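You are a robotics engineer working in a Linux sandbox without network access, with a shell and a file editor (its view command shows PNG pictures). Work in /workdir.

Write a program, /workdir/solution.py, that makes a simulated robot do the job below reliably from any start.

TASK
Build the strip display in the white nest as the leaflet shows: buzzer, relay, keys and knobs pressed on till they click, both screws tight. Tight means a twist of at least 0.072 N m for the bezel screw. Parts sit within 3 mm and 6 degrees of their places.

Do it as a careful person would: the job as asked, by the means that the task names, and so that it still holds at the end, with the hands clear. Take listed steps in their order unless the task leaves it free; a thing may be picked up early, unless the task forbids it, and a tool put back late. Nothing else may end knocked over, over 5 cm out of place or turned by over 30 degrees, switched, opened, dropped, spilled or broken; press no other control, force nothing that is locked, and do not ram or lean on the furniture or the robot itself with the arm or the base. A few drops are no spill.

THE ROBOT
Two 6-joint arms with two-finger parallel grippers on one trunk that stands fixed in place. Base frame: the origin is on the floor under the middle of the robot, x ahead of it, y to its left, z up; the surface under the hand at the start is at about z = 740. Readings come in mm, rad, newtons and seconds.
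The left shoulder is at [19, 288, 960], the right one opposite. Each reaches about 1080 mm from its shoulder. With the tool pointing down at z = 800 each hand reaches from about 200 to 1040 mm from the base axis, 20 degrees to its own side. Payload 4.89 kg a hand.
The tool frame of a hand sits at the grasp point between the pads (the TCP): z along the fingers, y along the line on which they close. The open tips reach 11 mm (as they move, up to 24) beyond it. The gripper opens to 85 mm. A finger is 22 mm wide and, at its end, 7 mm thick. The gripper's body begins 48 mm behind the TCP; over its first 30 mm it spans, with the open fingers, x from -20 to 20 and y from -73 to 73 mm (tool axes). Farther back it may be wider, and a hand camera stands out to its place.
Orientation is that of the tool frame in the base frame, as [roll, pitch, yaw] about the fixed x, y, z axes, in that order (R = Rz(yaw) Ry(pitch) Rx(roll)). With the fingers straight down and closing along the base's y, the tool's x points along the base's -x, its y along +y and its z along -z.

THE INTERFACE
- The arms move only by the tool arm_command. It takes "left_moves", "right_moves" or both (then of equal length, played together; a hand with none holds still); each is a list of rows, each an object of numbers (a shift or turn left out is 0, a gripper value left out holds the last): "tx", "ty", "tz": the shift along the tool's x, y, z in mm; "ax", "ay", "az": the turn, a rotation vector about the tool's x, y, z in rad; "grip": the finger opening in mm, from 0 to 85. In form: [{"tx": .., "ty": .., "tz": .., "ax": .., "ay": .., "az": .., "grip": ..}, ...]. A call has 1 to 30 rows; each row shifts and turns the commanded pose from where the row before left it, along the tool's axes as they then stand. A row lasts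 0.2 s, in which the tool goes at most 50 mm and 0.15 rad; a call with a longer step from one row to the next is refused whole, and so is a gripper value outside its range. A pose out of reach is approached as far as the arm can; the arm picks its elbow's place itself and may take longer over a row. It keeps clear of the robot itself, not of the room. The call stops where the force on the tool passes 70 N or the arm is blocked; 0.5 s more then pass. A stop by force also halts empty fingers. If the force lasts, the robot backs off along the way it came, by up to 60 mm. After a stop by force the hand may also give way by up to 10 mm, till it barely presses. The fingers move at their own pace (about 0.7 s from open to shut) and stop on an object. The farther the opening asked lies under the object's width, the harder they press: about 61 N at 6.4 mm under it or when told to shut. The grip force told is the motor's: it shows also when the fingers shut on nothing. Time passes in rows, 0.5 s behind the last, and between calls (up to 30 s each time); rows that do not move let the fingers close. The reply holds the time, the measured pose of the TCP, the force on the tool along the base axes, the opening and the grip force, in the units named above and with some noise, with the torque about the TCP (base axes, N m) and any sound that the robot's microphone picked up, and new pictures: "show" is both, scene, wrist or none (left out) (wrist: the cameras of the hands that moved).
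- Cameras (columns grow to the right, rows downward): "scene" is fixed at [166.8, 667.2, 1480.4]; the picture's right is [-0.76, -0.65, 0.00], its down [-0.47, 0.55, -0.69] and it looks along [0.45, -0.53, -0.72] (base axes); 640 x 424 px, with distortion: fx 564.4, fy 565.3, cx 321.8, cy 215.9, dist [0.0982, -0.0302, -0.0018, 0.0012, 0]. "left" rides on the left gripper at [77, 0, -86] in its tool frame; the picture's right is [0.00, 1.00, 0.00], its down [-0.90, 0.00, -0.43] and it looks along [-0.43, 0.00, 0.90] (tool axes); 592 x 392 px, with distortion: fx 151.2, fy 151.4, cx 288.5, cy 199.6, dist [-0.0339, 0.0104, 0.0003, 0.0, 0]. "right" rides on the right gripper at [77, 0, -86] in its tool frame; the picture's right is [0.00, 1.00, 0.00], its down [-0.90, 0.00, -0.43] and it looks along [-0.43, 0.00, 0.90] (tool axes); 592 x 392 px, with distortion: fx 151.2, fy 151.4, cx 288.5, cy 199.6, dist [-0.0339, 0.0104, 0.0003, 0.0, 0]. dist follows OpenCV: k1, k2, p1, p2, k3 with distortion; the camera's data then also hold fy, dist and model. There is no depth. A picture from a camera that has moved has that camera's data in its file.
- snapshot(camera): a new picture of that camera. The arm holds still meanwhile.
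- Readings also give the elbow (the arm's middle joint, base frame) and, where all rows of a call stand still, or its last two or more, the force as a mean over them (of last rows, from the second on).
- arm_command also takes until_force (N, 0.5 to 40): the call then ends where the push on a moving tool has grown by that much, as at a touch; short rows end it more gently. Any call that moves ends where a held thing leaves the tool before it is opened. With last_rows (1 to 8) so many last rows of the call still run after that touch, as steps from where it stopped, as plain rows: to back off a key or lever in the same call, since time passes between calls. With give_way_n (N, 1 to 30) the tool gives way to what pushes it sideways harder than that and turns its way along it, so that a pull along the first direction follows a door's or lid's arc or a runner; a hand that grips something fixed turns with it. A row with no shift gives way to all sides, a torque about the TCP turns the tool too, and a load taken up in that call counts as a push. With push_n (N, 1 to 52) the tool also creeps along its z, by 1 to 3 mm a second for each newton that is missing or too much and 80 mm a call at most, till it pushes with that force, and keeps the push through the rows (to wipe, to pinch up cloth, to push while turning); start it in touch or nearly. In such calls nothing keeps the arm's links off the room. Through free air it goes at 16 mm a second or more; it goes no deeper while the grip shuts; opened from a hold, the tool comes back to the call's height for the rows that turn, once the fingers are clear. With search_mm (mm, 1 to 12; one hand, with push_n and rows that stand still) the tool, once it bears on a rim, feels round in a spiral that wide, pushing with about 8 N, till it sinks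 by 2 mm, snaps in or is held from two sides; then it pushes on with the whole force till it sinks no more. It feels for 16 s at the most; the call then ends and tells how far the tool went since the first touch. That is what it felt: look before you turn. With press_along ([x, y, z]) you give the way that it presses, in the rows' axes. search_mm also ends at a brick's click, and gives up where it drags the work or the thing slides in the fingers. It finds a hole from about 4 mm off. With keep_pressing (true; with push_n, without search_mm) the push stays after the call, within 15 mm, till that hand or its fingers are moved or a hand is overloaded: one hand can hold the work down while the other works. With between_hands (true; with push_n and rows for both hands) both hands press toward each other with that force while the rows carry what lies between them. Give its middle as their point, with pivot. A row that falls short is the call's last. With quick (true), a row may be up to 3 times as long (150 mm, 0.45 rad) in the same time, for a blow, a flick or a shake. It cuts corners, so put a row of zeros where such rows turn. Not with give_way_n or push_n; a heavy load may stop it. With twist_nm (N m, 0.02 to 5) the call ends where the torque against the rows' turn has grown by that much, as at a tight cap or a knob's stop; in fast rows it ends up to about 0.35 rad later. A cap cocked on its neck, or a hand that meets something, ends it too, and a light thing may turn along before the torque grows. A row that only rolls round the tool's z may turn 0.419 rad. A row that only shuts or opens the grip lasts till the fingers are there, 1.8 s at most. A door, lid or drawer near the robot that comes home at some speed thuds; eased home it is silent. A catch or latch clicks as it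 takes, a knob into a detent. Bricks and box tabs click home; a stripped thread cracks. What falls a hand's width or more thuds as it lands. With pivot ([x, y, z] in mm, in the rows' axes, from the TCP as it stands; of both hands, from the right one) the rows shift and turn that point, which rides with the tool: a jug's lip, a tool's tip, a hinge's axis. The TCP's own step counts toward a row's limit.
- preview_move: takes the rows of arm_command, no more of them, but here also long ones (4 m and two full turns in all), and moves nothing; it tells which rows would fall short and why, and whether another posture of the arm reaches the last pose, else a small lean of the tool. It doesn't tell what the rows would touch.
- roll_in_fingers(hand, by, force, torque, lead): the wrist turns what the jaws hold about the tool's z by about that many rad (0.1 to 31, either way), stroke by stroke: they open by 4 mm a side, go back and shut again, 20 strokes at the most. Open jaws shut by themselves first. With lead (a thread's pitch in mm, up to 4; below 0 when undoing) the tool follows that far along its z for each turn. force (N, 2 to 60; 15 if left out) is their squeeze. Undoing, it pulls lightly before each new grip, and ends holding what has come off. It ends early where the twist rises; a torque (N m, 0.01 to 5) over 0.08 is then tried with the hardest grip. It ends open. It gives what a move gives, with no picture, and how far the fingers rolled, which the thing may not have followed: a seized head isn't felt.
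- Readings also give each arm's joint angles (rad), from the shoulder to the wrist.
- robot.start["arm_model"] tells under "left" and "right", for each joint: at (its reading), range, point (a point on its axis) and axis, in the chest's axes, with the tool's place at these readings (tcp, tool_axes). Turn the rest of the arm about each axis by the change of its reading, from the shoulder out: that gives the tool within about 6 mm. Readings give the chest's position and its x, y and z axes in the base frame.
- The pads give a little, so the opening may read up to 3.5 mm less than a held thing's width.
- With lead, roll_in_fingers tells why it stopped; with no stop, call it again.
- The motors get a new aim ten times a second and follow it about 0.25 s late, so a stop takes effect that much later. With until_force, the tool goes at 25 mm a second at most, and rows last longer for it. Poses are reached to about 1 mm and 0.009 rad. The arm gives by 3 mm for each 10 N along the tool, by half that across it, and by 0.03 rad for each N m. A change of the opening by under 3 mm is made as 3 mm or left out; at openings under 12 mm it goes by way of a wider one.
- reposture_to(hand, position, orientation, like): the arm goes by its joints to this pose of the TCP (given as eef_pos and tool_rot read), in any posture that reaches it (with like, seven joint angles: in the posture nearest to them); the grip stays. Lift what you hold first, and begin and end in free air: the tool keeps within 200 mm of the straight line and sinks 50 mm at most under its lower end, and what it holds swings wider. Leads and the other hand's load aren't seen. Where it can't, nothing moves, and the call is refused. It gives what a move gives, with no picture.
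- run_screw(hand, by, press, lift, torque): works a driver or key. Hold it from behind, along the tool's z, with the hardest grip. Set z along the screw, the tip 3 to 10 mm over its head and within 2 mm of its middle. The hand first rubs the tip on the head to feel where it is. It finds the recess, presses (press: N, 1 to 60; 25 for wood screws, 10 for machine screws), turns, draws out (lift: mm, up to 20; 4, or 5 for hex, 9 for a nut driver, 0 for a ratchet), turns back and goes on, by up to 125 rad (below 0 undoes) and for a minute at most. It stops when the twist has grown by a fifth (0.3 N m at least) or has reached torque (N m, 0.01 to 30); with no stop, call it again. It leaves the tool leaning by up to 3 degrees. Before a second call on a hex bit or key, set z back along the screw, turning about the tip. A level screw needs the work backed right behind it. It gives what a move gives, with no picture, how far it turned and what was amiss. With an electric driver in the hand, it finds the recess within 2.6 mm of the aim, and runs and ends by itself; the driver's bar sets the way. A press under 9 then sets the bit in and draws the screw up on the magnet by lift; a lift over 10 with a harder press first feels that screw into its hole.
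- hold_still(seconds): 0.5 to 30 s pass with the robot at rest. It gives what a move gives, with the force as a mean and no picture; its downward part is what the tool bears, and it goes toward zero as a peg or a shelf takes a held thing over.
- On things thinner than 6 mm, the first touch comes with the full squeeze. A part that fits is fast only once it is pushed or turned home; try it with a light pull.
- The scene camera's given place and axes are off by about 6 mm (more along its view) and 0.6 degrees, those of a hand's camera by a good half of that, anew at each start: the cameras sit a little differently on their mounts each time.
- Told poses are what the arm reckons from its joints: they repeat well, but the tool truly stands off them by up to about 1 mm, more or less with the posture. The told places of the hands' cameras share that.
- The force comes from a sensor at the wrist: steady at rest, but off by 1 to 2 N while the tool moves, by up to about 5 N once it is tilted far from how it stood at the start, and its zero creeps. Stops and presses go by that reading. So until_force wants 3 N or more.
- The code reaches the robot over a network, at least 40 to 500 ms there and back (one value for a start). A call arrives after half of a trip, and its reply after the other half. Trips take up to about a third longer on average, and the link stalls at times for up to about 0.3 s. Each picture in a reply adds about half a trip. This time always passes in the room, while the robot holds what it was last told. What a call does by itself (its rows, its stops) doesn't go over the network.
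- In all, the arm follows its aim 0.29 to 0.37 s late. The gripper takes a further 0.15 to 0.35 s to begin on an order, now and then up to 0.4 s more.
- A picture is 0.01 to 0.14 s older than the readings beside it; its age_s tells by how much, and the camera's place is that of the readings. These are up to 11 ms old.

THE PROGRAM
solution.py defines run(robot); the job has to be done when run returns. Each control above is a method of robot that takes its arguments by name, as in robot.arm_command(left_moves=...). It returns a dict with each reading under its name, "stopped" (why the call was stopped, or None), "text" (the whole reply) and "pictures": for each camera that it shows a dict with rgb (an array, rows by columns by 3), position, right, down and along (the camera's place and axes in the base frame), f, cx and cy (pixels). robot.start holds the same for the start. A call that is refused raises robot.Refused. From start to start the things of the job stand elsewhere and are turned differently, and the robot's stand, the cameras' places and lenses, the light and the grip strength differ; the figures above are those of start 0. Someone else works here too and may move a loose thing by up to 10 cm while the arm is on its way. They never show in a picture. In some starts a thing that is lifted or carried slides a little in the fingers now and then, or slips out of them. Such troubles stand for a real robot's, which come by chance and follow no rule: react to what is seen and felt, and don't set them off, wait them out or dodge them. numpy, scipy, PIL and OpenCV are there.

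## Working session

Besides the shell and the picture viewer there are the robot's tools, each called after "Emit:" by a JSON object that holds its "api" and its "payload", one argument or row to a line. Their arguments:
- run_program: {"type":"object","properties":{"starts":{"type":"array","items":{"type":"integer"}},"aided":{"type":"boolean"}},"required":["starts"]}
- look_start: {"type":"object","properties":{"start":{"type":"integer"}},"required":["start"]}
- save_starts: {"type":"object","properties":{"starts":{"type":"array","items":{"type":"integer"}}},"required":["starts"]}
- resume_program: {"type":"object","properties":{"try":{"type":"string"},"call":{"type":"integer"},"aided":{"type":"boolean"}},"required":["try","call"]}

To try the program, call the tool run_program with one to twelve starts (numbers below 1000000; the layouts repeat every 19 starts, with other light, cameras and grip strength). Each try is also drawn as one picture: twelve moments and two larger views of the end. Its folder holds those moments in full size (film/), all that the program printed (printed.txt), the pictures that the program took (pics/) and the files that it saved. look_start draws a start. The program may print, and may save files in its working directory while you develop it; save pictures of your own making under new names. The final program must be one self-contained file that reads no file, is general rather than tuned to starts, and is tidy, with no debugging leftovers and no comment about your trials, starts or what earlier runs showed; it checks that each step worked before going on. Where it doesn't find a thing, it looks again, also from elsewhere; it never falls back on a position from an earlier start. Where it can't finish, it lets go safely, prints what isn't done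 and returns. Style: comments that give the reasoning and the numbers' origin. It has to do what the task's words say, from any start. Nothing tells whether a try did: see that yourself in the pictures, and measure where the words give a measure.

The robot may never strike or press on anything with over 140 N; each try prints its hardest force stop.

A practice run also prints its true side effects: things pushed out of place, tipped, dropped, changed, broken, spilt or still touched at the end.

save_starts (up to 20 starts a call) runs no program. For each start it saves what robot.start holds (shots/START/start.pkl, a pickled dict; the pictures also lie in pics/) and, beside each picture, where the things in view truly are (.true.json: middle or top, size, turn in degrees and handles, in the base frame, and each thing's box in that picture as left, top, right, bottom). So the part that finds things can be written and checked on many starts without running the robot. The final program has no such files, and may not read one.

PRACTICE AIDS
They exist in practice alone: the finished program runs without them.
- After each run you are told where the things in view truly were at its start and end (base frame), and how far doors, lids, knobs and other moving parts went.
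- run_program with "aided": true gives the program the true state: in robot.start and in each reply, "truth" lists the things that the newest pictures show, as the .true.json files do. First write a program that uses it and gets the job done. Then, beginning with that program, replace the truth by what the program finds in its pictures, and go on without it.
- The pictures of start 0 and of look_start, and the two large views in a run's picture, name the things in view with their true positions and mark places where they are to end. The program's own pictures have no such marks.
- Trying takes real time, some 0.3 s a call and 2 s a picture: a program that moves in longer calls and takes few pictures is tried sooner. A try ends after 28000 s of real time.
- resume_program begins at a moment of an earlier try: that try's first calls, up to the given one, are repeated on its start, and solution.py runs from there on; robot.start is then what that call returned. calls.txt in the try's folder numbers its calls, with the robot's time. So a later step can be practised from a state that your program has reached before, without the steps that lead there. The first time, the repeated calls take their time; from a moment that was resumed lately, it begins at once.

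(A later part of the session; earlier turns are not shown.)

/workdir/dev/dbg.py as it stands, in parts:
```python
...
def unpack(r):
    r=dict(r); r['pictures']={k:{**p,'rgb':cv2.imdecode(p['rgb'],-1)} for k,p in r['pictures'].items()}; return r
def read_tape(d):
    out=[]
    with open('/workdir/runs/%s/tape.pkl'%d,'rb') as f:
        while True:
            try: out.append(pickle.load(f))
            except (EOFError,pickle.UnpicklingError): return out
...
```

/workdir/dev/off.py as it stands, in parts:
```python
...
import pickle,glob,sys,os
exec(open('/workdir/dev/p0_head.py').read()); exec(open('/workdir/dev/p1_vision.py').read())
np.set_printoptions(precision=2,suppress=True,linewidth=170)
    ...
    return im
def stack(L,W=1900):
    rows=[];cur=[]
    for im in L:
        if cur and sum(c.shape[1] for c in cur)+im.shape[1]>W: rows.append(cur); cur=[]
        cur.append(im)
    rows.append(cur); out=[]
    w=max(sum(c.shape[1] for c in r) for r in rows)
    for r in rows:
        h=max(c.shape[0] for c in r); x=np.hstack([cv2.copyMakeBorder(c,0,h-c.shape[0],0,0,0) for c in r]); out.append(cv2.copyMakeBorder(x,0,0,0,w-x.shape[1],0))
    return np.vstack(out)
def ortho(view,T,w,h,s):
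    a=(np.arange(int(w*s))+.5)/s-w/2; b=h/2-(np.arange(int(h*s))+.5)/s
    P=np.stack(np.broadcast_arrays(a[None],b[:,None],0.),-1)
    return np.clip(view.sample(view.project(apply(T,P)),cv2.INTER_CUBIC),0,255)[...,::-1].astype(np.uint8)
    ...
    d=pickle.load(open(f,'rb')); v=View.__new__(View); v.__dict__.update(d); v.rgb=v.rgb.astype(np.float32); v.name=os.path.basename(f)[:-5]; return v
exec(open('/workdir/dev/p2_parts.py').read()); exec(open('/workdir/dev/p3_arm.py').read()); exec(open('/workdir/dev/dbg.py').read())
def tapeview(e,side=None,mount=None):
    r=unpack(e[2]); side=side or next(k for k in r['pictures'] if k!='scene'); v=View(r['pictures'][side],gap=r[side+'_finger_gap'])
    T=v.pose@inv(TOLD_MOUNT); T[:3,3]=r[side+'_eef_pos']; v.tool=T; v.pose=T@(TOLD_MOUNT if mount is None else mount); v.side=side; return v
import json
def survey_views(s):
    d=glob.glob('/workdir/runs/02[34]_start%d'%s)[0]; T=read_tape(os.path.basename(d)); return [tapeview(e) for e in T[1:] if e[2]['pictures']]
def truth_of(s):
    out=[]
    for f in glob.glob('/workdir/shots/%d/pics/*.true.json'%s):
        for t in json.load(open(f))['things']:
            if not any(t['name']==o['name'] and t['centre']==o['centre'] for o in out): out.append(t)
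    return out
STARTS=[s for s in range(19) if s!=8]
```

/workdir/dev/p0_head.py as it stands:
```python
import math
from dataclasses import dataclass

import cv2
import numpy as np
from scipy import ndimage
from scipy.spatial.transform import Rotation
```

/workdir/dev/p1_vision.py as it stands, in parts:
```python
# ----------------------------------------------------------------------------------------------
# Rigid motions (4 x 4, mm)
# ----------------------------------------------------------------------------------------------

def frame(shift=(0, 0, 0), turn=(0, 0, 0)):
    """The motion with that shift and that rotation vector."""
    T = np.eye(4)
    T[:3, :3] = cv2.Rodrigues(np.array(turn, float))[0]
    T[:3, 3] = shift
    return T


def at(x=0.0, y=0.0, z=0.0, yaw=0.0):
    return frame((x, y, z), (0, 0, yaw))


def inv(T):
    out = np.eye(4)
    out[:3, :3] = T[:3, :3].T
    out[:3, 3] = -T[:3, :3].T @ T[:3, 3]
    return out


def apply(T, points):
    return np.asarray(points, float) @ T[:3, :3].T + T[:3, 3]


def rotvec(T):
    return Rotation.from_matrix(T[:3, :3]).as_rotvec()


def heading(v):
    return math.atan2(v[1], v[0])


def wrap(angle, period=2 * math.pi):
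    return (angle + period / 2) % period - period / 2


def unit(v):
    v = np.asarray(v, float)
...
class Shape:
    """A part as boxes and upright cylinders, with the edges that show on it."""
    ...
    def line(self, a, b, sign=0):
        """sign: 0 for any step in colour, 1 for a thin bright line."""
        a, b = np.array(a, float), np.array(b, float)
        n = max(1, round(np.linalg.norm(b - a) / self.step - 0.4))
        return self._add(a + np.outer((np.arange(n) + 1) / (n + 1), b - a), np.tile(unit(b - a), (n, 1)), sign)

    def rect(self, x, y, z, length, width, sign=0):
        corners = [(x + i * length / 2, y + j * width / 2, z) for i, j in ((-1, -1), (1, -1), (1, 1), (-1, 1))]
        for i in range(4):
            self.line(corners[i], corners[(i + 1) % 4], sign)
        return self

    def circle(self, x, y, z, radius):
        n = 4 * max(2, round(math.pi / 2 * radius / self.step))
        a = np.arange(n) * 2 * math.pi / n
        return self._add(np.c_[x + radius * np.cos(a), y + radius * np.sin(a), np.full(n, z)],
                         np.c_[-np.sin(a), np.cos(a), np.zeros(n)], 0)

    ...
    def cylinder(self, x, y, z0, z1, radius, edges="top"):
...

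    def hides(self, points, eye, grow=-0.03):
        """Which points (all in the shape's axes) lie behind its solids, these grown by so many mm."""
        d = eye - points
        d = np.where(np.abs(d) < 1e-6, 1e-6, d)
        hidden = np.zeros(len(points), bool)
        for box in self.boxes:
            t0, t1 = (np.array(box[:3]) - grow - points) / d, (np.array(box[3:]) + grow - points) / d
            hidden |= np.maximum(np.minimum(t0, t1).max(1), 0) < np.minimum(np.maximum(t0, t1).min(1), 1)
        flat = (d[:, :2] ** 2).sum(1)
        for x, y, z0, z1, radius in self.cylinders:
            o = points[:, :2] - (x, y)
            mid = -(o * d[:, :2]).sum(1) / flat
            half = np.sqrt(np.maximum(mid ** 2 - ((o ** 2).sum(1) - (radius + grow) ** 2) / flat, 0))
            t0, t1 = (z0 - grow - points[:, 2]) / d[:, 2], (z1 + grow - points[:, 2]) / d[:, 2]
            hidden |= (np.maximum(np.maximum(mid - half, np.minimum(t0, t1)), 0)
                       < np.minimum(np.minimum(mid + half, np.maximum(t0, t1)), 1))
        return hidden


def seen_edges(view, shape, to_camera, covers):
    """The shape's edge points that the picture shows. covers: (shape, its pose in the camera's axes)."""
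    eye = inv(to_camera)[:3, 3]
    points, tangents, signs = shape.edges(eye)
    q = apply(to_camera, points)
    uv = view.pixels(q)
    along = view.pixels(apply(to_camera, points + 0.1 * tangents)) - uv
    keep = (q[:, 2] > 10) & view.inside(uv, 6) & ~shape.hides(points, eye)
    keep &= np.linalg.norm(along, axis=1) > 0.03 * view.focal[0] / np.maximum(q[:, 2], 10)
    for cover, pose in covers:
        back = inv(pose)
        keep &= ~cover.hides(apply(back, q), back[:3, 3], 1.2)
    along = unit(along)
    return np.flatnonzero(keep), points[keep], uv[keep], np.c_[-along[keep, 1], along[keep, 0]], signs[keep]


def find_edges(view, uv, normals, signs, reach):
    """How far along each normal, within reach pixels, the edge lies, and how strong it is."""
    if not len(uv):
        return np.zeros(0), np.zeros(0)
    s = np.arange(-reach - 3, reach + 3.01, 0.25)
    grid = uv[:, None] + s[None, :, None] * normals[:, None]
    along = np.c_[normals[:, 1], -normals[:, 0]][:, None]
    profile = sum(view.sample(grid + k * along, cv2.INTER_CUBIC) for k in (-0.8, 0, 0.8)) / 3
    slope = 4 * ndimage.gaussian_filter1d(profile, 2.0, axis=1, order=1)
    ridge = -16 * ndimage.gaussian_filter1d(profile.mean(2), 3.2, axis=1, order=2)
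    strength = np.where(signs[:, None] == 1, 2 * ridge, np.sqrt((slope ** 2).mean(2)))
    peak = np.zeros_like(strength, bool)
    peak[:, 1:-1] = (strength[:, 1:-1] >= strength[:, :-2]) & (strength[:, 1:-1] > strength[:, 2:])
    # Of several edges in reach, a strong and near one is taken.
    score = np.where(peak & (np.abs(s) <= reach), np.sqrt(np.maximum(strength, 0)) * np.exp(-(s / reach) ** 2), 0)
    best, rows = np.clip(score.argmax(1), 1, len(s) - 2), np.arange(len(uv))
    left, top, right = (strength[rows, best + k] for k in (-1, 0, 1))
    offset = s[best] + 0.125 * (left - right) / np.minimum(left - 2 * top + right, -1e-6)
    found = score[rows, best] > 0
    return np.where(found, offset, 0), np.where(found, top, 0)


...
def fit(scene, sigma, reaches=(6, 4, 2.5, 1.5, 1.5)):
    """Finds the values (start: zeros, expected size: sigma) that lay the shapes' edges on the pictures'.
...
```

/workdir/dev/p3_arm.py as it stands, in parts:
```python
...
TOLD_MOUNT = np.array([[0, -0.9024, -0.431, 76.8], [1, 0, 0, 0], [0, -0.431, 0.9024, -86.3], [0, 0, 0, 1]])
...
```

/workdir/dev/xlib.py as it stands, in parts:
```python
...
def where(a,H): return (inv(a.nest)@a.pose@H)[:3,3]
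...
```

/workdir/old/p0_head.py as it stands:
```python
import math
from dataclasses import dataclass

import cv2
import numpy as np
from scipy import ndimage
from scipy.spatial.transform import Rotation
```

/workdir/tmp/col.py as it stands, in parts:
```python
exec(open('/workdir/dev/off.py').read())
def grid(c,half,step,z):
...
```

View /workdir/tmp/o.png

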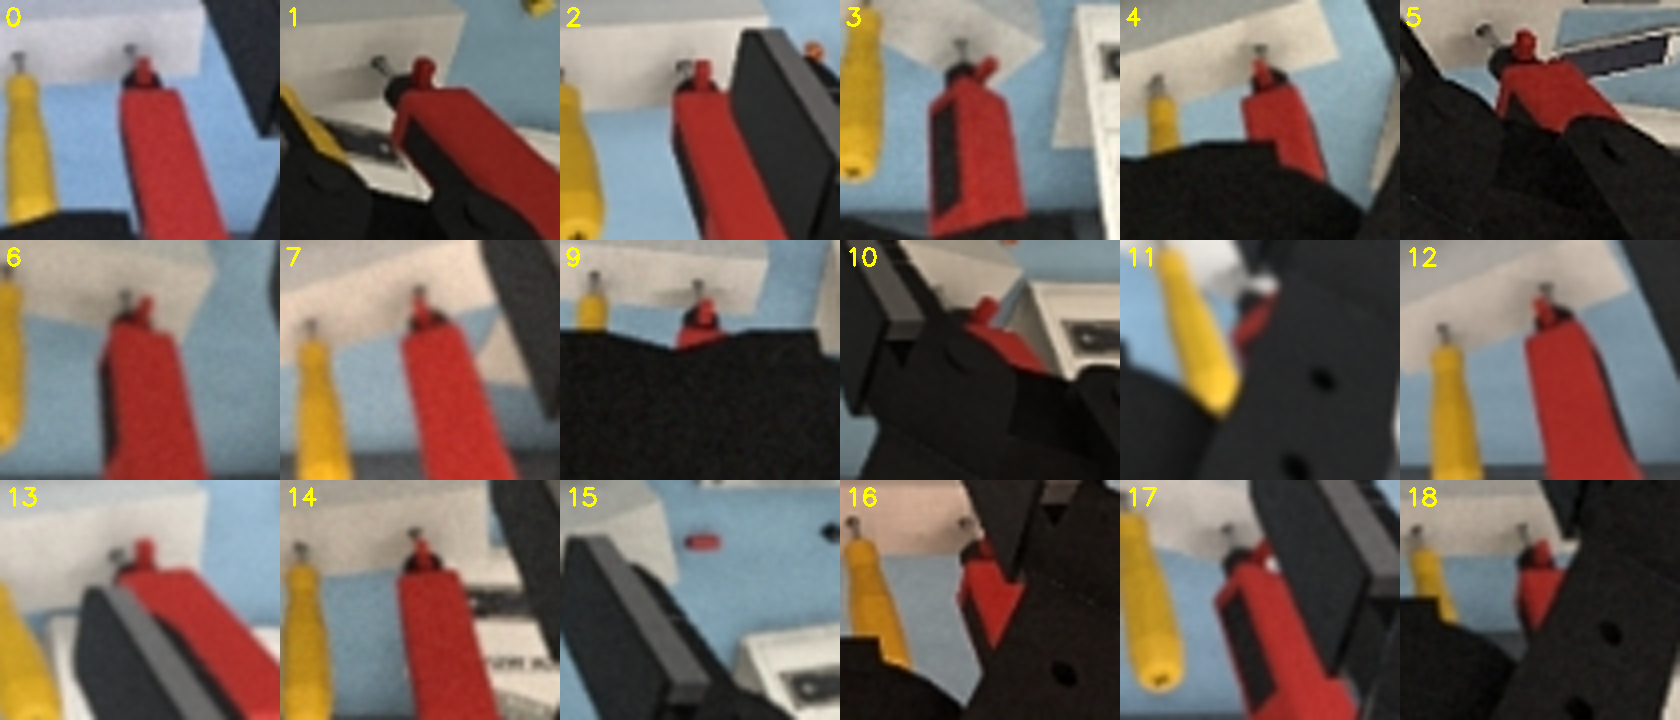

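```bash
cd /workdir
cat > dev/s0_head.py <<'E'
"""Builds the strip display in the white nest, in the leaflet's order.

The hand cameras find every thing on the blue table, by its colour against the table's and then by laying
its edges on the pictures. Each move is checked against a model of the room. Each part is looked at twice
before it is gripped, and checked by depth, sound and picture once it is put on. Units: mm, rad, N."""

import math
from dataclasses import dataclass
from functools import cached_property

import cv2
import numpy as np
from scipy import ndimage, optimize
from scipy.spatial.transform import Rotation

PI = math.pi


class Trouble(Exception):
    """A step didn't work as planned; it may be tried again."""


# ----------------------------------------------------------------------------------------------
# Rigid motions (4 x 4)
# ----------------------------------------------------------------------------------------------

def frame(shift=(0, 0, 0), turn=(0, 0, 0)):
    """The motion with that shift and that rotation vector."""
    T = np.eye(4)
    T[:3, :3] = cv2.Rodrigues(np.array(turn, float))[0]
    T[:3, 3] = shift
    return T


def at(x=0.0, y=0.0, z=0.0, yaw=0.0):
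    return frame((x, y, z), (0, 0, yaw))


def pitched(angle):
    return frame(turn=(0, angle, 0))


def inv(T):
    out = np.eye(4)
    out[:3, :3] = T[:3, :3].T
    out[:3, 3] = -T[:3, :3].T @ T[:3, 3]
    return out


def apply(T, points):
    return np.asarray(points, float) @ T[:3, :3].T + T[:3, 3]


def shifted(T, shift):
    """T moved along the base axes."""
    out = T.copy()
    out[:3, 3] += shift
    return out


def raised(T, height):
    return shifted(T, (0, 0, height))


def rotvec(T):
    return Rotation.from_matrix(T[:3, :3]).as_rotvec()


def heading(v):
    return math.atan2(v[1], v[0])


def wrap(angle, period=2 * PI):
    return (angle + period / 2) % period - period / 2


def size(v):
    return np.linalg.norm(v, axis=-1)


def unit(v):
    v = np.asarray(v, float)
    return v / np.maximum(size(v), 1e-9)[..., None]


def grid(middle, half, step, z):
    """Points on a level plane: x grows with the row, y with the column."""
    half = np.broadcast_to(half, 2)
    xs, ys = (middle[i] + np.arange(-half[i], half[i] + step / 2, step) for i in (0, 1))
    return np.stack(np.broadcast_arrays(xs[:, None], ys[None], float(z)), -1)


E
python3 - <<'E'
src=open('/workdir/dev/p1_vision.py').read()
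a=src.index('# ----------------------------------------------------------------------------------------------\n# Shapes, and fitting')
rest=src[a:]
view='''# ----------------------------------------------------------------------------------------------
# Pictures
# ----------------------------------------------------------------------------------------------

class View:
    """A hand camera's picture, with its lens. Its pose (axes: right, down, along) follows the calibration."""

    def __init__(self, picture, arm, told, gap):
        self.rgb = np.ascontiguousarray(picture["rgb"][..., :3]).astype(np.float32)
        self.focal = np.array([picture["f"], picture.get("fy", picture["f"])], float)
        self.centre = np.array([picture["cx"], picture["cy"]], float)
        self.dist = np.array(picture.get("dist", np.zeros(5)), float)
        self.arm, self.told, self.hand = arm, told, hand_shape(gap)

    @property
    def tool(self):
        return shifted(self.told, -self.arm.offset)

    @property
    def pose(self):
        return self.tool @ self.arm.mount

    @property
    def eye(self):
        return self.pose[:3, 3]

    def pixels(self, q):
        """Pixels of points given in the camera's axes."""
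        z = np.maximum(q[..., 2], 1e-3)
        x, y = np.clip(q[..., 0] / z, -4, 4), np.clip(q[..., 1] / z, -4, 4)
        k1, k2, p1, p2, k3 = self.dist
        r2 = x * x + y * y
        k = 1 + r2 * (k1 + r2 * (k2 + r2 * k3))
        bent = np.stack([x * k + 2 * p1 * x * y + p2 * (r2 + 2 * x * x),
                         y * k + p1 * (r2 + 2 * y * y) + 2 * p2 * x * y], -1)
        return bent * self.focal + self.centre

    def project(self, points):
        return self.pixels(apply(inv(self.pose), points))

    def inside(self, uv, margin):
        h, w = self.rgb.shape[:2]
        return np.all((uv >= margin) & (uv <= (w - 1 - margin, h - 1 - margin)), axis=-1)

    def shows(self, points, covers=(), grow=2.0):
        """Which of a list of points are in the picture, and hidden neither by the hand nor by these things."""
        seen = self.inside(self.project(points), 2)
        for shape, pose in [(self.hand, self.tool)] + [(thing.shape, thing.pose) for thing in covers]:
            back = inv(pose)
            seen[seen] = ~shape.hides(apply(back, points[seen]), apply(back, self.eye), grow)
        return seen

    @cached_property
    def tint(self):
        """Each pixel's lightness, warmth (red over blue) and greenness, as logarithms against the table's.

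        Light and colour cast multiply the colours, so they drop out. The table is known as the coolest
        large surface under the camera; its colour is then followed across the picture."""
        c = np.log(cv2.GaussianBlur(self.rgb, (0, 0), 0.5) + 6)
        tint = np.stack([c.mean(2), c[..., 0] - c[..., 2], c[..., 1] - (c[..., 0] + c[..., 2]) / 2], -1)
        small = cv2.resize(tint, None, fx=0.25, fy=0.25, interpolation=cv2.INTER_AREA)
        below = grid(self.eye + (80, 0, 0), (220, 280), 10, TABLE).reshape(-1, 3)
        found = sample(small, self.project(below[self.shows(below)]) / 4)
        found = found[found[:, 0] >= np.percentile(found[:, 0], 25)]
        table = np.median(found[found[:, 1] <= np.percentile(found[:, 1], 35)], 0)
        bare = ((size(small[..., 1:] - table[1:]) < 0.08) & (abs(small[..., 0] - table[0]) < 0.5)).astype(np.float32)
        local = ((cv2.GaussianBlur(small * bare[..., None], (0, 0), 4) + 0.02 * table)
                 / (cv2.GaussianBlur(bare, (0, 0), 4)[..., None] + 0.02))
        return (tint - cv2.resize(local, tint.shape[1::-1])).astype(np.float32)

    def tint_at(self, points):
        return sample(self.tint, self.project(points))


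def sample(image, uv, smooth=cv2.INTER_LINEAR):
    """The image at an array of pixels."""
    flat = np.asarray(uv, np.float32).reshape(-1, 2)
    rows = np.pad(flat, ((0, 256 - len(flat) % 256), (0, 0))).reshape(-1, 256, 2)
    out = cv2.remap(image, rows, None, smooth, borderMode=cv2.BORDER_REPLICATE)
    return out.reshape(-1, 3)[:len(flat)].reshape(uv.shape[:-1] + (3,))


def plan_view(views, points, covers=()):
    """The tints at a grid of points, mostly from the camera that stood most nearly above; and which were seen."""
    total, weight = np.zeros(points.shape), np.zeros(points.shape[:-1])
    for view in views:
        slant = size((points - view.eye)[..., :2]) / (view.eye[2] - points[..., 2])
        seen = (slant >= 0) & (slant < 1.5)
        seen[seen] = view.shows(points[seen], covers)
        w = np.exp(-6 * slant[seen])
        total[seen] += w[:, None] * view.tint_at(points[seen])
        weight[seen] += w
    return (total / np.maximum(weight, 1e-12)[..., None]).astype(np.float32), weight > 0


'''
rest=rest.replace("view.sample(grid + k * along, cv2.INTER_CUBIC)","sample(view.rgb, across + k * along, cv2.INTER_CUBIC)").replace("    grid = uv[:, None] + s","    across = uv[:, None] + s")
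rest=rest.replace("math.pi","PI").replace("np.linalg.norm(b - a)","size(b - a)").replace("np.linalg.norm(along, axis=1)","size(along)")
old=rest[rest.index('    def hides(self'):rest.index('def seen_edges')]
new='''    @cached_property
    def bounds(self):
        """The lowest and the highest corner of the box round it all."""
        corners = [c for b in self.boxes for c in (b[:3], b[3:])]
        corners += [c for x, y, z0, z1, r in self.cylinders for c in ((x - r, y - r, z0), (x + r, y + r, z1))]
        return np.min(corners, 0), np.max(corners, 0)

    def hides(self, points, eye, grow=-0.03):
        """Which points (all in the shape's axes) lie behind its solids, these grown by so many mm."""
        d = eye - points
        d = np.where(np.abs(d) < 1e-6, 1e-6, d)

        def through(low, high):
            t0, t1 = (low - grow - points) / d, (high + grow - points) / d
            return np.maximum(np.minimum(t0, t1).max(1), 0) < np.minimum(np.maximum(t0, t1).min(1), 1)

        near = through(*self.bounds)
        points, d = points[near], d[near]
        hidden = np.zeros(len(points), bool)
        if not len(points):
            return near
        for box in np.array(self.boxes):
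            hidden |= through(box[:3], box[3:])
        flat = (d[:, :2] ** 2).sum(1)
        for x, y, z0, z1, radius in self.cylinders:
            o = points[:, :2] - (x, y)
            mid = -(o * d[:, :2]).sum(1) / flat
            half = np.sqrt(np.maximum(mid ** 2 - ((o ** 2).sum(1) - (radius + grow) ** 2) / flat, 0))
            t0, t1 = (z0 - grow - points[:, 2]) / d[:, 2], (z1 + grow - points[:, 2]) / d[:, 2]
            hidden |= (np.maximum(np.maximum(mid - half, np.minimum(t0, t1)), 0)
                       < np.minimum(np.minimum(mid + half, np.maximum(t0, t1)), 1))
        near[near] = hidden
        return near

    def distance(self, points):
        """How far each point (in the shape's axes) is from its solids; 0 inside."""
        least = np.full(len(points), np.inf)
        for box in np.array(self.boxes):
            least = np.minimum(least, box_distance(points, box[:3], box[3:]))
        for x, y, z0, z1, radius in self.cylinders:
            out = np.maximum(size(points[:, :2] - (x, y)) - radius, 0)
            least = np.minimum(least, np.hypot(out, points[:, 2] - np.clip(points[:, 2], z0, z1)))
        return least


def box_distance(points, low, high):
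    return size(points - np.clip(points, low, high))


'''
rest=rest.replace(old,new)
open('/workdir/dev/s1_vision.py','w').write(view+rest+'\n\n')
E
cat > dev/s2_parts.py <<'E'
# ----------------------------------------------------------------------------------------------
# The things. Sizes and tints are measured on the things themselves. Each has its origin under its
# middle, z up and x along the strip, away from the orange tab.
# ----------------------------------------------------------------------------------------------

TABLE = 740.0
NEST_TOP = 12.0
PINS = [(-70.0, -15.0), (-70.0, 15.0), (32.0, -15.0), (32.0, 15.0)]
SWITCHES = {"red key": (50.0, 12.0), "blue key": (50.0, -12.0), "white key": (67.0, 0.0)}
BUZZER_PEG, RELAY_PEG, SCREEN_X = -52.0, -27.5, -19.0
SHAFT_X, SCREW_X = 92.0, 112.0
DRIVER_X, DRIVER_TIP = 42.0, 5.0        # the drivers stand this far from their block's middle, this high
LEAFLET_LEAN = 0.54


def nest_shape():
    s = Shape().box(0, 0, 0, NEST_TOP, 299, 95).rect(-128.5, 0, NEST_TOP, 12, 22)
    for j in (-1, 1):
        for i in (-1, 1):
            s.box(i * 86.7, j * 32.7, NEST_TOP, 17, 62.6, 13.3, "")
        s.box(-129, j * 18.2, NEST_TOP, 17, 13, 13.8, "")
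    return s.box(129, 0, NEST_TOP, 17, 13, 50, "")


def housing_shape():
    s = Shape(2.0).rect(0, 0, 13.6, 239.6, 48.2, sign=1).box(-127.5, 0, 0, 8.3, 11, 18)
    s.box(0, 0, 0, 2, 241, 50, "")
    for i in (-1, 1):
        s.box(0, i * 24.1, 0, 13.5, 241.6, 2, "").box(i * 119.8, 0, 0, 13.5, 2, 50.2, "")
        s.cylinder(i * SCREW_X, 0, 2, 30.8, 5.35).circle(i * SCREW_X, 0, 30.8, 2.1)
    for x, y in PINS:
        s.cylinder(x, y, 2, 28, 2, "")
    return s


def board_shape():
    s = Shape(2.0).box(0, 0, 0, 2, 208, 42.7).box(2.9, 0, 2, 12.1, 22.2, 16.2)
    s.cylinder(BUZZER_PEG, 0, 2, 7.5, 2.3).box(RELAY_PEG, 0, 2, 6, 10.3, 6.1)
    for x, y in SWITCHES.values():
        s.box(x, y, 2, 5.4, 8.6, 8.6)
    for i in (-1, 1):
        s.box(i * SHAFT_X, 0, 2, 8.1, 12.2, 12.2).cylinder(i * SHAFT_X, 0, 8.1, 34, 2.8, "")
    for x, y in PINS:
        s.circle(x, y, 2, 2.35)
    return s


def screen_shape():
    s = Shape(2.0).box(0, 0, 0, 7.5, 114, 43).rect(0, 0, 8, 92, 37.6)
    for x, y in PINS:
        s.circle(x - SCREEN_X, y, 7.5, 2.5)
    return s


def bezel_shape():
    s = Shape(2.0).box(0, 0, 0, 25, 248.3, 57.8).rect(SCREEN_X, 0, 25, 88, 33.7)
    for x, y in SWITCHES.values():
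        s.circle(x, y, 25, 6.5)
    for i in (-1, 1):
        s.circle(i * SHAFT_X, 0, 25, 4.2).circle(i * SCREW_X, 0, 25, 2.66)
    return s


def block_shape():
    """The tool block, with the hand driver that stays in it."""
    return Shape(4.0).box(0, 0, 0, 70, 190, 70, "top side").cylinder(DRIVER_X, 0, 70, 197, 16, "")


def driver_shape():
    """The electric driver, from its tip up."""
    return Shape(2.0).box(0, 0, 108, 223, 40, 40, "top side").cylinder(0, 0, 78, 108, 15, "").cylinder(0, 0, 0, 78, 3, "")


def leaflet_shape():
    """The leaflet's stand, as steps under the leaning face. The origin is on its front edge."""
    s = Shape(6.0)
    back, top = 265 * math.tan(LEAFLET_LEAN), 265
    s.line((0, -209, 0), (0, 209, 0)).line((0, -209, 0), (back, -209, top)).line((0, 209, 0), (back, 209, top))
    for k in range(12):
        s.box(back * k / 12 + 100, 0, 0, top * (k + 1) / 12, 200, 420, "")
    return s


def round_shape(radius, height, edges="top foot side"):
    return Shape(1.0).cylinder(0, 0, 0, height, radius, edges)


SHAPES = {
    "nest": nest_shape(), "housing": housing_shape(), "board": board_shape(), "screen": screen_shape(),
    "bezel": bezel_shape(), "block": block_shape(), "driver": driver_shape(), "leaflet": leaflet_shape(),
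    "holder": Shape(2.0).box(0, 0, 0, 13, 90, 40),
    "buzzer": round_shape(7, 10), "spacer": round_shape(6, 11).circle(0, 0, 11, 2.5),
    "relay": Shape(1.0).box(0, 0, 0, 10, 17, 13, "top foot side"), "knob": round_shape(11.3, 15, "top"),
    "screw": round_shape(2, 16, "side").cylinder(0, 0, 16, 20, 4.5, "top foot"),
    **{key: round_shape(5.5, 24) for key in SWITCHES},
}

# Lightness, warmth and greenness against the blue table; anything grey is 0.27 warmer than that.
WHITE, GREY, BLACK = (0.25, 0.27, -0.03), (-0.08, 0.28, -0.04), (-0.8, 0.26, -0.04)
GREEN, ORANGE, YELLOW = (-0.62, 0.08, 0.36), (-0.3, 0.9, -0.1), (-0.1, 1.15, 0.28)
RED, BLUE = (-0.52, 0.95, -0.39), (-0.44, -0.57, -0.14)


def tip_length(gap):
    """How far the finger tips reach beyond the TCP at that opening; they swing on an arc."""
    return float(np.interp(gap, (0, 12, 20, 40, 60, 85), (23.6, 24, 23.7, 22, 18.2, 10.5)))


def hand_shape(gap):
    """What the hand hides from its own camera, in the tool's axes."""
    tip, s = tip_length(gap), Shape()
    for j in (-1, 1):
        s.box(0, j * (gap / 2 + 3.5), tip - 45, tip, 20, 7, "").box(0, j * (gap / 2 + 9), tip - 50, tip - 7, 15, 12, "")
        s.box(0, j * (gap / 2 + 24), -75, tip - 36, 38, 46, "")
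    return s.box(0, 0, -100, -48, 75, 150, "")


class Thing:
    def __init__(self, kind, pose):
        self.kind, self.pose, self.shape = kind, pose, SHAPES[kind]

    @property
    def middle(self):
        return apply(self.pose, np.mean(self.shape.bounds, 0))

    @property
    def radius(self):
        return size(self.shape.bounds[1] - self.shape.bounds[0]) / 2

    def distance(self, points):
        return self.shape.distance(apply(inv(self.pose), points))


def align(things, views, covers, sigma, reaches=(4, 2.5, 1.5, 1.5), axes=None):
    """Moves the things together so that their edges lie on the pictures'. Gives the motion and the fit.

    sigma: the expected shift and turn, along these axes (the base's if none) at the first thing's middle."""
    pivot = np.eye(4) if axes is None else axes.copy()
    pivot[:3, 3] = things[0].middle
    near = [c for c in covers if c not in things
            and size(c.middle - pivot[:3, 3]) < c.radius + things[0].radius + 100]
    cameras = [inv(view.pose) for view in views]
    fixed = [[(view.hand, inv(view.arm.mount))] + [(c.shape, camera @ c.pose) for c in near]
             for view, camera in zip(views, cameras)]

    def motion(values):
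        return pivot @ frame(values[:3], values[3:]) @ inv(pivot)

    def scene(values):
        out, moved = [], motion(values)
        for view, camera, hiding in zip(views, cameras, fixed):
            placed = [(thing.shape, camera @ moved @ thing.pose) for thing in things]
            out += [(view, *placed[i], hiding + placed[:i] + placed[i + 1:]) for i in range(len(placed))]
        return out

    found = fit(scene, np.maximum(sigma, 1e-4), reaches)
    return motion(found.values), found


def on_plane(shift, turn):
    """The sigma of a thing that slides and turns on a level surface."""
    return shift, shift, 0.3, 0, 0, turn


E
cat > dev/s3_find.py <<'E'
# ----------------------------------------------------------------------------------------------
# Finding things in pictures
# ----------------------------------------------------------------------------------------------

# The large things, in the order in which they are sought: the height, length and width of the face that
# shows from above, and its tint (the screen's glass mirrors the lamps, so it has none).
LARGE = {
    "nest": (12, 299, 95, WHITE), "leaflet": (0, 30, 418, WHITE), "bezel": (25, 248, 58, BLACK),
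    "board": (2, 208, 43, GREEN), "housing": (10, 242, 50, GREY), "block": (70, 190, 70, WHITE),
    "screen": (8, 114, 43, None), "holder": (13, 90, 40, WHITE),
}

# Coloured spots that tell one end of a thing from the other.
MARKS = {
    "nest": [((-128.5, 0, 12), ORANGE)], "housing": [((-127.5, 0, 8), ORANGE)],
    "board": [((50, 12, 5), RED), ((50, -12, 5), BLUE)],
    "block": [((-DRIVER_X, 0, z), RED) for z in (125, 170, 220)] + [((DRIVER_X, 0, z), YELLOW) for z in (125, 180)],
}


def bareness(tint):
    """1 on the bare table, also in a shadow, and 0 on anything else."""
    return np.exp(-(size(tint[..., 1:]) / 0.14) ** 2 - (np.minimum(tint[..., 0] + 0.3, 0) / 0.3) ** 2)


def likeness(tint, colour):
    return np.exp(-size((tint - colour) / (0.45, 0.25, 0.2)) ** 2)


def find_table(views):
    """The table's outline, as half planes (nx, ny, d): nx x + ny y < d on the table."""
    points = grid((620, 0), (450, 700), 3, TABLE)
    tint, seen = plan_view(views, points)
    labels, count = ndimage.label(ndimage.binary_opening(seen & (bareness(tint) > 0.45), iterations=4))
    if not count:
        raise Trouble("the table isn't seen")
    bare = points[labels == np.bincount(labels[labels > 0]).argmax()][:, :2]
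    corners = cv2.approxPolyDP(cv2.convexHull(bare.astype(np.float32)), 5, True)[:, 0]
    normals = unit(np.roll(corners, -1, 0) - corners) @ np.array([[0, -1], [1, 0]])
    return np.c_[normals, (normals * corners).sum(1)]


def inward(outline, points):
    """How far inside the table's outline these points lie."""
    return (outline[:, 2] - np.asarray(points)[..., :2] @ outline[:, :2].T).min(-1)


def rectangles(inside, around, length, width, step):
    """The best few places (row, column, yaw) for a rectangle that is high on one map and ringed on the other."""
    half = int(math.hypot(length, width) / 2 / step) + 4
    cells = grid((0, 0), half * step, step, 0)
    best, best_yaw = np.zeros(inside.shape, np.float32), np.zeros(inside.shape)
    for yaw in np.arange(0, PI, 0.06):
        out = (np.abs(apply(at(yaw=-yaw), cells)[..., :2]) - (length / 2, width / 2)).max(-1)
        score = 1
        for values, mask in ((inside, out < -1), (around, (out > 4) & (out < 14))):
            score = score * cv2.filter2D(values, -1, (mask / mask.sum()).astype(np.float32), borderType=cv2.BORDER_CONSTANT)
        best_yaw[score > best] = yaw
        best = np.maximum(best, score)
    peaks = np.argwhere((best == ndimage.maximum_filter(best, 15)) & (best > max(0.15, 0.7 * best.max())))
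    return [(i, j, best_yaw[i, j]) for i, j in sorted(peaks, key=lambda p: -best[tuple(p)])[:3]]


def marks_match(thing, views):
    """How well the thing's coloured spots show where they should, from 0 to 1."""
    found = []
    for view in views:
        for point, colour in MARKS.get(thing.kind, ()):
            point = apply(thing.pose, [point])
            if view.shows(point)[0]:
                found.append(np.clip((view.tint_at(point)[0] - GREY)[1:] @ unit((np.array(colour) - GREY)[1:]) / 0.4, 0, 1))
    return np.mean(found) if found else 0.0


def find_large(kind, views, known, outline, middle=(620, 0), half=(420, 680)):
    """The large thing of that kind, standing on the table in that area; None if it isn't there."""
    height, length, width, colour = LARGE[kind]
    points = grid(middle, half, 4, TABLE + height)
    tint, seen = plan_view(views, points, known)
    bare = bareness(tint)
    inside = (1 - bare) * (1 if colour is None else 0.3 + 0.7 * likeness(tint, colour))
    inside = np.where(inward(outline, points) < -10, 0, np.where(seen, inside, 0.2))
    around = np.where(seen & (inward(outline, points) > 0), bare, 0.7)
    best, best_score = None, 0.45
    for i, j, yaw in rectangles(inside.astype(np.float32), around.astype(np.float32), length, width, 4):
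        near = sorted(views, key=lambda view: size(view.eye[:2] - points[i, j, :2]))[:3]
        for turn in (0, PI):
            thing = Thing(kind, at(*points[i, j, :2], TABLE, yaw + turn))
            if kind == "leaflet":       # what was found is the foot of its face
                thing.pose = thing.pose @ at(-length / 2)
            motion, found = align([thing], near, known, on_plane(6, 0.06), (5, 3, 2, 1.5))
            thing.pose = motion @ thing.pose
            score = found.share + 0.5 * marks_match(thing, views)
            log("   cand", kind, thing.pose[:2, 3], round(math.degrees(heading(thing.pose[:3, 0]))), round(found.share, 2), found.count, round(score, 2))
            if score > best_score and found.count > 30:
                best, best_score = thing, score
    return best


E
cat > dev/off2.py <<'E'
"offline helpers for the real program"
import pickle,glob,sys,os,json,time
for f in sorted(glob.glob('/workdir/dev/s[0-9]*.py')): exec(compile(open(f).read(),f,'exec'))
exec(open('/workdir/dev/dbg.py').read())
VERB=True
def log(*a):
    if VERB: print(*a)
_s=open('/workdir/dev/off.py').read()
exec(_s[_s.index('def stack'):_s.index('def ortho')]); exec(_s[_s.index('def truth_of'):])
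if 'TOLD_MOUNT' not in globals(): TOLD_MOUNT = np.array([[0, -0.9024, -0.431, 76.8], [1, 0, 0, 0], [0, -0.431, 0.9024, -86.3], [0, 0, 0, 1]])
class FakeArm:
    def __init__(s,side): s.side=side; s.mount=TOLD_MOUNT.copy(); s.offset=np.zeros(3)
def tapeviews(run,arms=None):
    arms=arms or {s:FakeArm(s) for s in ('left','right')}; out={}
    for n,e in enumerate(read_tape(os.path.basename(glob.glob('/workdir/runs/'+run)[0]))):
        if isinstance(e[2],str): continue
        r=unpack(e[2])
        for side,p in r['pictures'].items():
            if side=='scene' or n==0: continue
            u,_,vt=np.linalg.svd(np.array([p['right'],p['down'],p['along']],float).T); T=np.eye(4); T[:3,:3]=u@vt@TOLD_MOUNT[:3,:3].T; T[:3,3]=r[side+'_eef_pos']
            out[n]=View(p,arms[side],T,r[side+'_finger_gap'])
    return out
def survey_views(s): return list(tapeviews('02[34]_start%d'%s).values())
def draw(view,things,s=2,roi=None,covers=()):
    roi=roi or (0,0,592,392); im=cv2.resize(view.rgb[roi[1]:roi[3],roi[0]:roi[2],::-1].astype(np.uint8),None,fx=s,fy=s,interpolation=cv2.INTER_CUBIC); C=inv(view.pose)
    for t in things:
        uv=seen_edges(view,t.shape,C@t.pose,[(view.hand,inv(view.arm.mount))]+[(c.shape,C@c.pose) for c in covers if c is not t])[2]
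        for p in (uv-roi[:2]+.5)*s-.5: cv2.circle(im,(int(round(p[0]*16)),int(round(p[1]*16))),12,(255,0,255),-1,cv2.LINE_AA,4)
    return im
E
cat > tmp/t1.py <<'E'
exec(open('/workdir/dev/off2.py').read())
S=list(map(int,sys.argv[1:])) or STARTS; VERB=len(S)<3; L=[]
NM={'rear housing':'housing','circuit board':'board','screen module':'screen','front bezel':'bezel'}
for s in S:
    t0=time.time(); V=survey_views(s); O=find_table(V); K=[]; msg=''
    tr={NM[t['name']]:t for t in truth_of(s) if t['name'] in NM}
    for k in LARGE:
        t=find_large(k,V,K,O)
        if t is None: msg+=' NO '+k; continue
        K.append(t); y=math.degrees(heading(t.pose[:3,0]))
        if k in tr: msg+=' %s %.0f/%.0f'%(k[:3],size(t.middle[:2]-tr[k]['centre'][:2]),wrap(y-tr[k]['yaw'],180 if k=='screen' else 360))
        else: msg+=' %s(%.0f,%.0f,%.0f)'%(k[:3],*t.pose[:2,3],y)
        if k=='block': K.append(Thing('driver',t.pose@at(-DRIVER_X,0,DRIVER_TIP)))
    print(s,'%.0fs'%(time.time()-t0),msg,len(O))
    L+=[draw(V[i],K,1.5,(100,60,500,330)) for i in ((2,6) if len(S)<7 else (6,))]
cv2.imwrite('/workdir/tmp/o.png',stack(L,1850))
E
python3 tmp/t1.py 5 13
```

```text
   cand nest [632.43  98.33] 90 0.97 802 1.07
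   cand nest [632.47  98.27] -90 0.99 810 1.49
   cand leaflet [850.85 229.88] 172 0.0 0 0.0
   cand leaflet [822.78 231.24] -8 0.99 213 0.99
   cand bezel [499.78 436.98] 91 0.79 1572 0.79
   cand bezel [499.76 437.01] -89 0.95 1572 0.95
   cand bezel [490.92 380.98] 106 0.21 1532 0.21
   cand bezel [491.03 381.86] -75 0.24 1540 0.24
   cand board [579.67 424.46] 97 0.76 1281 0.86
   cand board [579.65 424.42] -83 0.98 1281 1.45
   cand housing [694.61 406.34] 102 0.64 937 1.14
   cand housing [694.68 406.35] -77 0.62 936 0.62
   cand block [636.13  31.15] 90 0.58 336 0.68
   cand block [636.12  31.17] -90 0.57 333 0.68
   cand block [837.29 339.77] 84 0.35 271 0.43
   cand block [837.16 339.8 ] -96 0.32 280 0.39
   cand block [808.77  86.14] 83 0.37 374 0.46
   cand block [808.08  86.36] -97 0.37 372 0.45
   cand screen [737.8  37.3] 106 0.82 948 0.82
   cand screen [737.8  37.3] -74 0.82 948 0.82
   cand screen [ 498.22 -161.16] 91 0.68 948 0.68
   cand screen [ 498.22 -161.16] -89 0.68 948 0.68
   cand screen [585.4  377.53] 97 0.68 854 0.68
   cand screen [585.4  377.53] -83 0.68 854 0.68
   cand holder [ 498.29 -161.77] 90 1.0 390 1.0
   cand holder [ 498.29 -161.77] -90 1.0 390 1.0
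5 7s  nes(632,98,-90) lea(823,231,-8) bez 4/1 boa 4/0 hou 3/0 blo(636,31,90) scr 4/-0 hol(498,-162,90) 12
   cand nest [432.    -1.25] 90 0.89 698 0.97
   cand nest [432.05  -1.63] -90 0.89 696 1.36
   cand leaflet [685.4  -65.34] 174 0.4 5 0.4
   cand leaflet [661.06 -58.4 ] -5 0.64 200 0.64
   cand leaflet [537.42 274.19] 26 0.4 75 0.4
   cand leaflet [562.45 294.77] -156 0.62 74 0.62
   cand leaflet [514.67 324.23] 26 0.31 75 0.31
   cand leaflet [541.09 343.53] -156 0.62 73 0.62
   cand bezel [308.27 311.06] 88 0.74 1048 0.74
   cand bezel [307.88 310.72] -93 0.91 1048 0.91
   cand board [432.5  354.13] 92 0.79 1138 0.88
   cand board [432.43 354.09] -88 0.95 1143 1.33
   cand housing [547.54 268.63] 114 0.87 1045 0.87
   cand housing [547.76 268.15] -67 0.88 1033 1.14
   cand block [696.66  49.76] 86 0.59 206 0.65
   cand block [696.65  49.77] -94 0.58 211 0.63
   cand block [419.52  49.38] 90 0.46 299 0.48
   cand block [419.61  49.38] -90 0.41 287 0.43
   cand block [419.38 -53.66] 90 0.45 286 0.48
   cand block [414.11 -53.75] -91 0.48 299 0.5
   cand screen [ 307.63 -360.72] 165 0.82 632 0.82
   cand screen [ 307.63 -360.72] -15 0.82 632 0.82
   cand screen [ 296.18 -261.51] 90 0.79 632 0.79
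   cand screen [ 296.18 -261.51] -90 0.79 632 0.79
   cand screen [428.   400.59] 92 0.66 721 0.66
   cand screen [428.   400.59] -88 0.66 721 0.66
   cand holder [ 296.83 -261.8 ] 90 1.0 260 1.0
   cand holder [ 296.83 -261.8 ] -90 1.0 260 1.0
13 7s  nes(432,-2,-90) lea(661,-58,-5) bez 4/0 boa 4/0 hou 5/0 blo(697,50,86) scr 4/-0 hol(297,-262,90) 9
```

View /workdir/tmp/o.png

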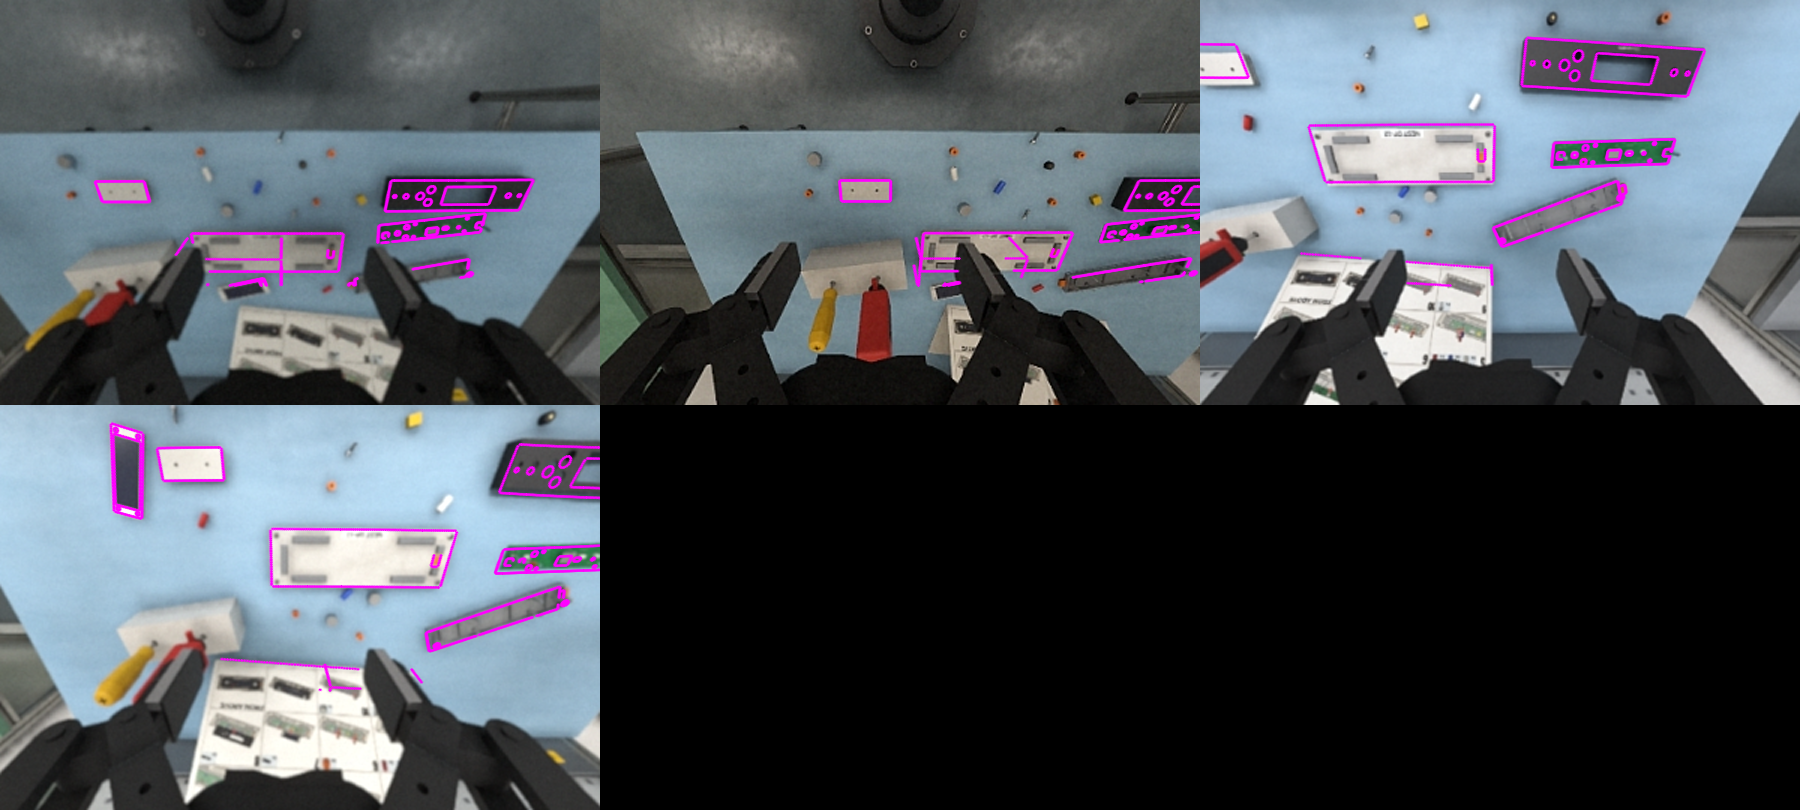

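```bash
cd /workdir && python3 - <<'E'
import re
p='dev/s1_vision.py'; s=open(p).read()
s=s.replace('''        seen[seen] = view.shows(points[seen], covers)
''','''        # Where a known thing lies anywhere along the line of sight, the pixel tells nothing new.
        reach = (view.eye[2] - TABLE) / (view.eye[2] - points[seen][:, 2:])
        seen[seen] = view.shows(view.eye + (points[seen] - view.eye) * reach, covers)
''')
open(p,'w').write(s)
p='dev/s2_parts.py'; s=open(p).read()
s=s.replace("s.box(back * k / 12 + 100, 0, 0, top * (k + 1) / 12, 200, 420, \"\")","s.box(back * (k + 1) / 12 + 100, 0, 0, top * (k + 1) / 12, 200, 418, \"\")")
open(p,'w').write(s)
p='dev/s3_find.py'; s=open(p).read()
s=s.replace('"block": (70, 190, 70, WHITE)','"block": (70, 190, 70, None)')
open(p,'w').write(s)
E
python3 tmp/t1.py
```

```text
0 7s  nes(638,1,-90) lea(802,165,-9) bez 1/-0 boa 2/-0 hou 3/-1 NO block scr 3/-0 hol(504,-258,90) 11
1 7s  nes(532,97,-90) lea(751,88,-15) bez 5/1 boa 4/0 hou 6/0 blo(625,-181,95) scr 5/0 hol(403,-163,90) 10
2 7s  nes(635,-1,-90) lea(829,2,-1) bez 1/-0 boa 1/0 hou 2/0 blo(607,-350,94) scr 3/0 hol(499,-257,90) 11
3 7s  nes(587,-98,-90) lea(748,-73,-0) bez 3/-0 boa 3/-0 hou 3/0 blo(691,-421,-127) scr 3/-0 hol(452,-359,90) 9
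4 7s  nes(634,-52,-90) lea(844,40,2) bez 3/-0 boa 4/-1 hou 4/0 blo(741,-367,-65) scr 2/-0 hol(500,-311,90) 10
5 7s  nes(632,98,-90) lea(822,232,-8) bez 4/1 boa 4/0 hou 3/0 blo(655,-182,99) scr 4/-0 hol(498,-162,90) 12
6 7s  nes(484,-99,-90) lea(682,22,-6) bez 2/0 boa 2/-0 hou 2/-0 blo(632,-414,74) scr 143/87 hol(717,186,84) 10
7 7s  nes(537,-55,-90) lea(744,32,-13) bez 2/0 boa 2/0 hou 2/-0 blo(709,-358,-67) scr 156/-83 hol(780,-210,159) 9
9 7s  nes(630,-100,-90) lea(833,-43,-0) bez 6/0 boa 6/-0 hou 6/-0 blo(831,-368,-5) scr 3/0 hol(499,-358,90) 9
10 7s  nes(587,-3,-88) lea(760,186,-3) bez 5/0 boa 5/0 hou 6/0 blo(679,-196,-105) scr 5/-1 hol(455,-260,90) 10
11 7s  nes(630,50,-90) lea(838,137,-7) bez 6/0 boa 6/-0 hou 6/-0 blo(826,-205,149) scr 3/0 hol(497,-210,90) 11
12 7s  nes(584,-49,-91) lea(727,49,-1) bez 4/0 boa 3/-0 hou 4/0 blo(706,-365,117) scr 6/0 hol(445,-312,90) 10
13 7s  nes(432,-2,-90) lea(658,-61,-4) bez 4/0 boa 4/0 hou 5/0 blo(883,437,90) scr 4/-0 hol(297,-262,90) 9
14 7s  nes(589,-52,-88) lea(661,-293,10) bez 6/-0 boa 5/-0 hou 8/0 NO block scr 7/-0 hol(457,-312,90) 11
15 7s  nes(534,2,-90) lea(699,143,10) bez 3/0 boa 3/0 hou 4/1 blo(628,-285,113) scr 3/-0 hol(402,-258,90) 10
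16 7s  nes(633,41,-90) lea(770,133,8) bez 8/0 boa 8/-1 hou 10/-0 blo(707,-295,-90) scr 3/0 hol(503,-211,90) 9
17 7s  nes(582,-2,-90) lea(795,111,2) bez 3/0 boa 4/0 hou 3/-0 blo(680,-315,68) scr 1/0 hol(450,-260,90) 10
18 7s  nes(588,-2,-90) lea(814,80,6) bez 3/0 boa 3/-1 hou 3/0 NO block scr 3/1 hol(455,-261,90) 10
```

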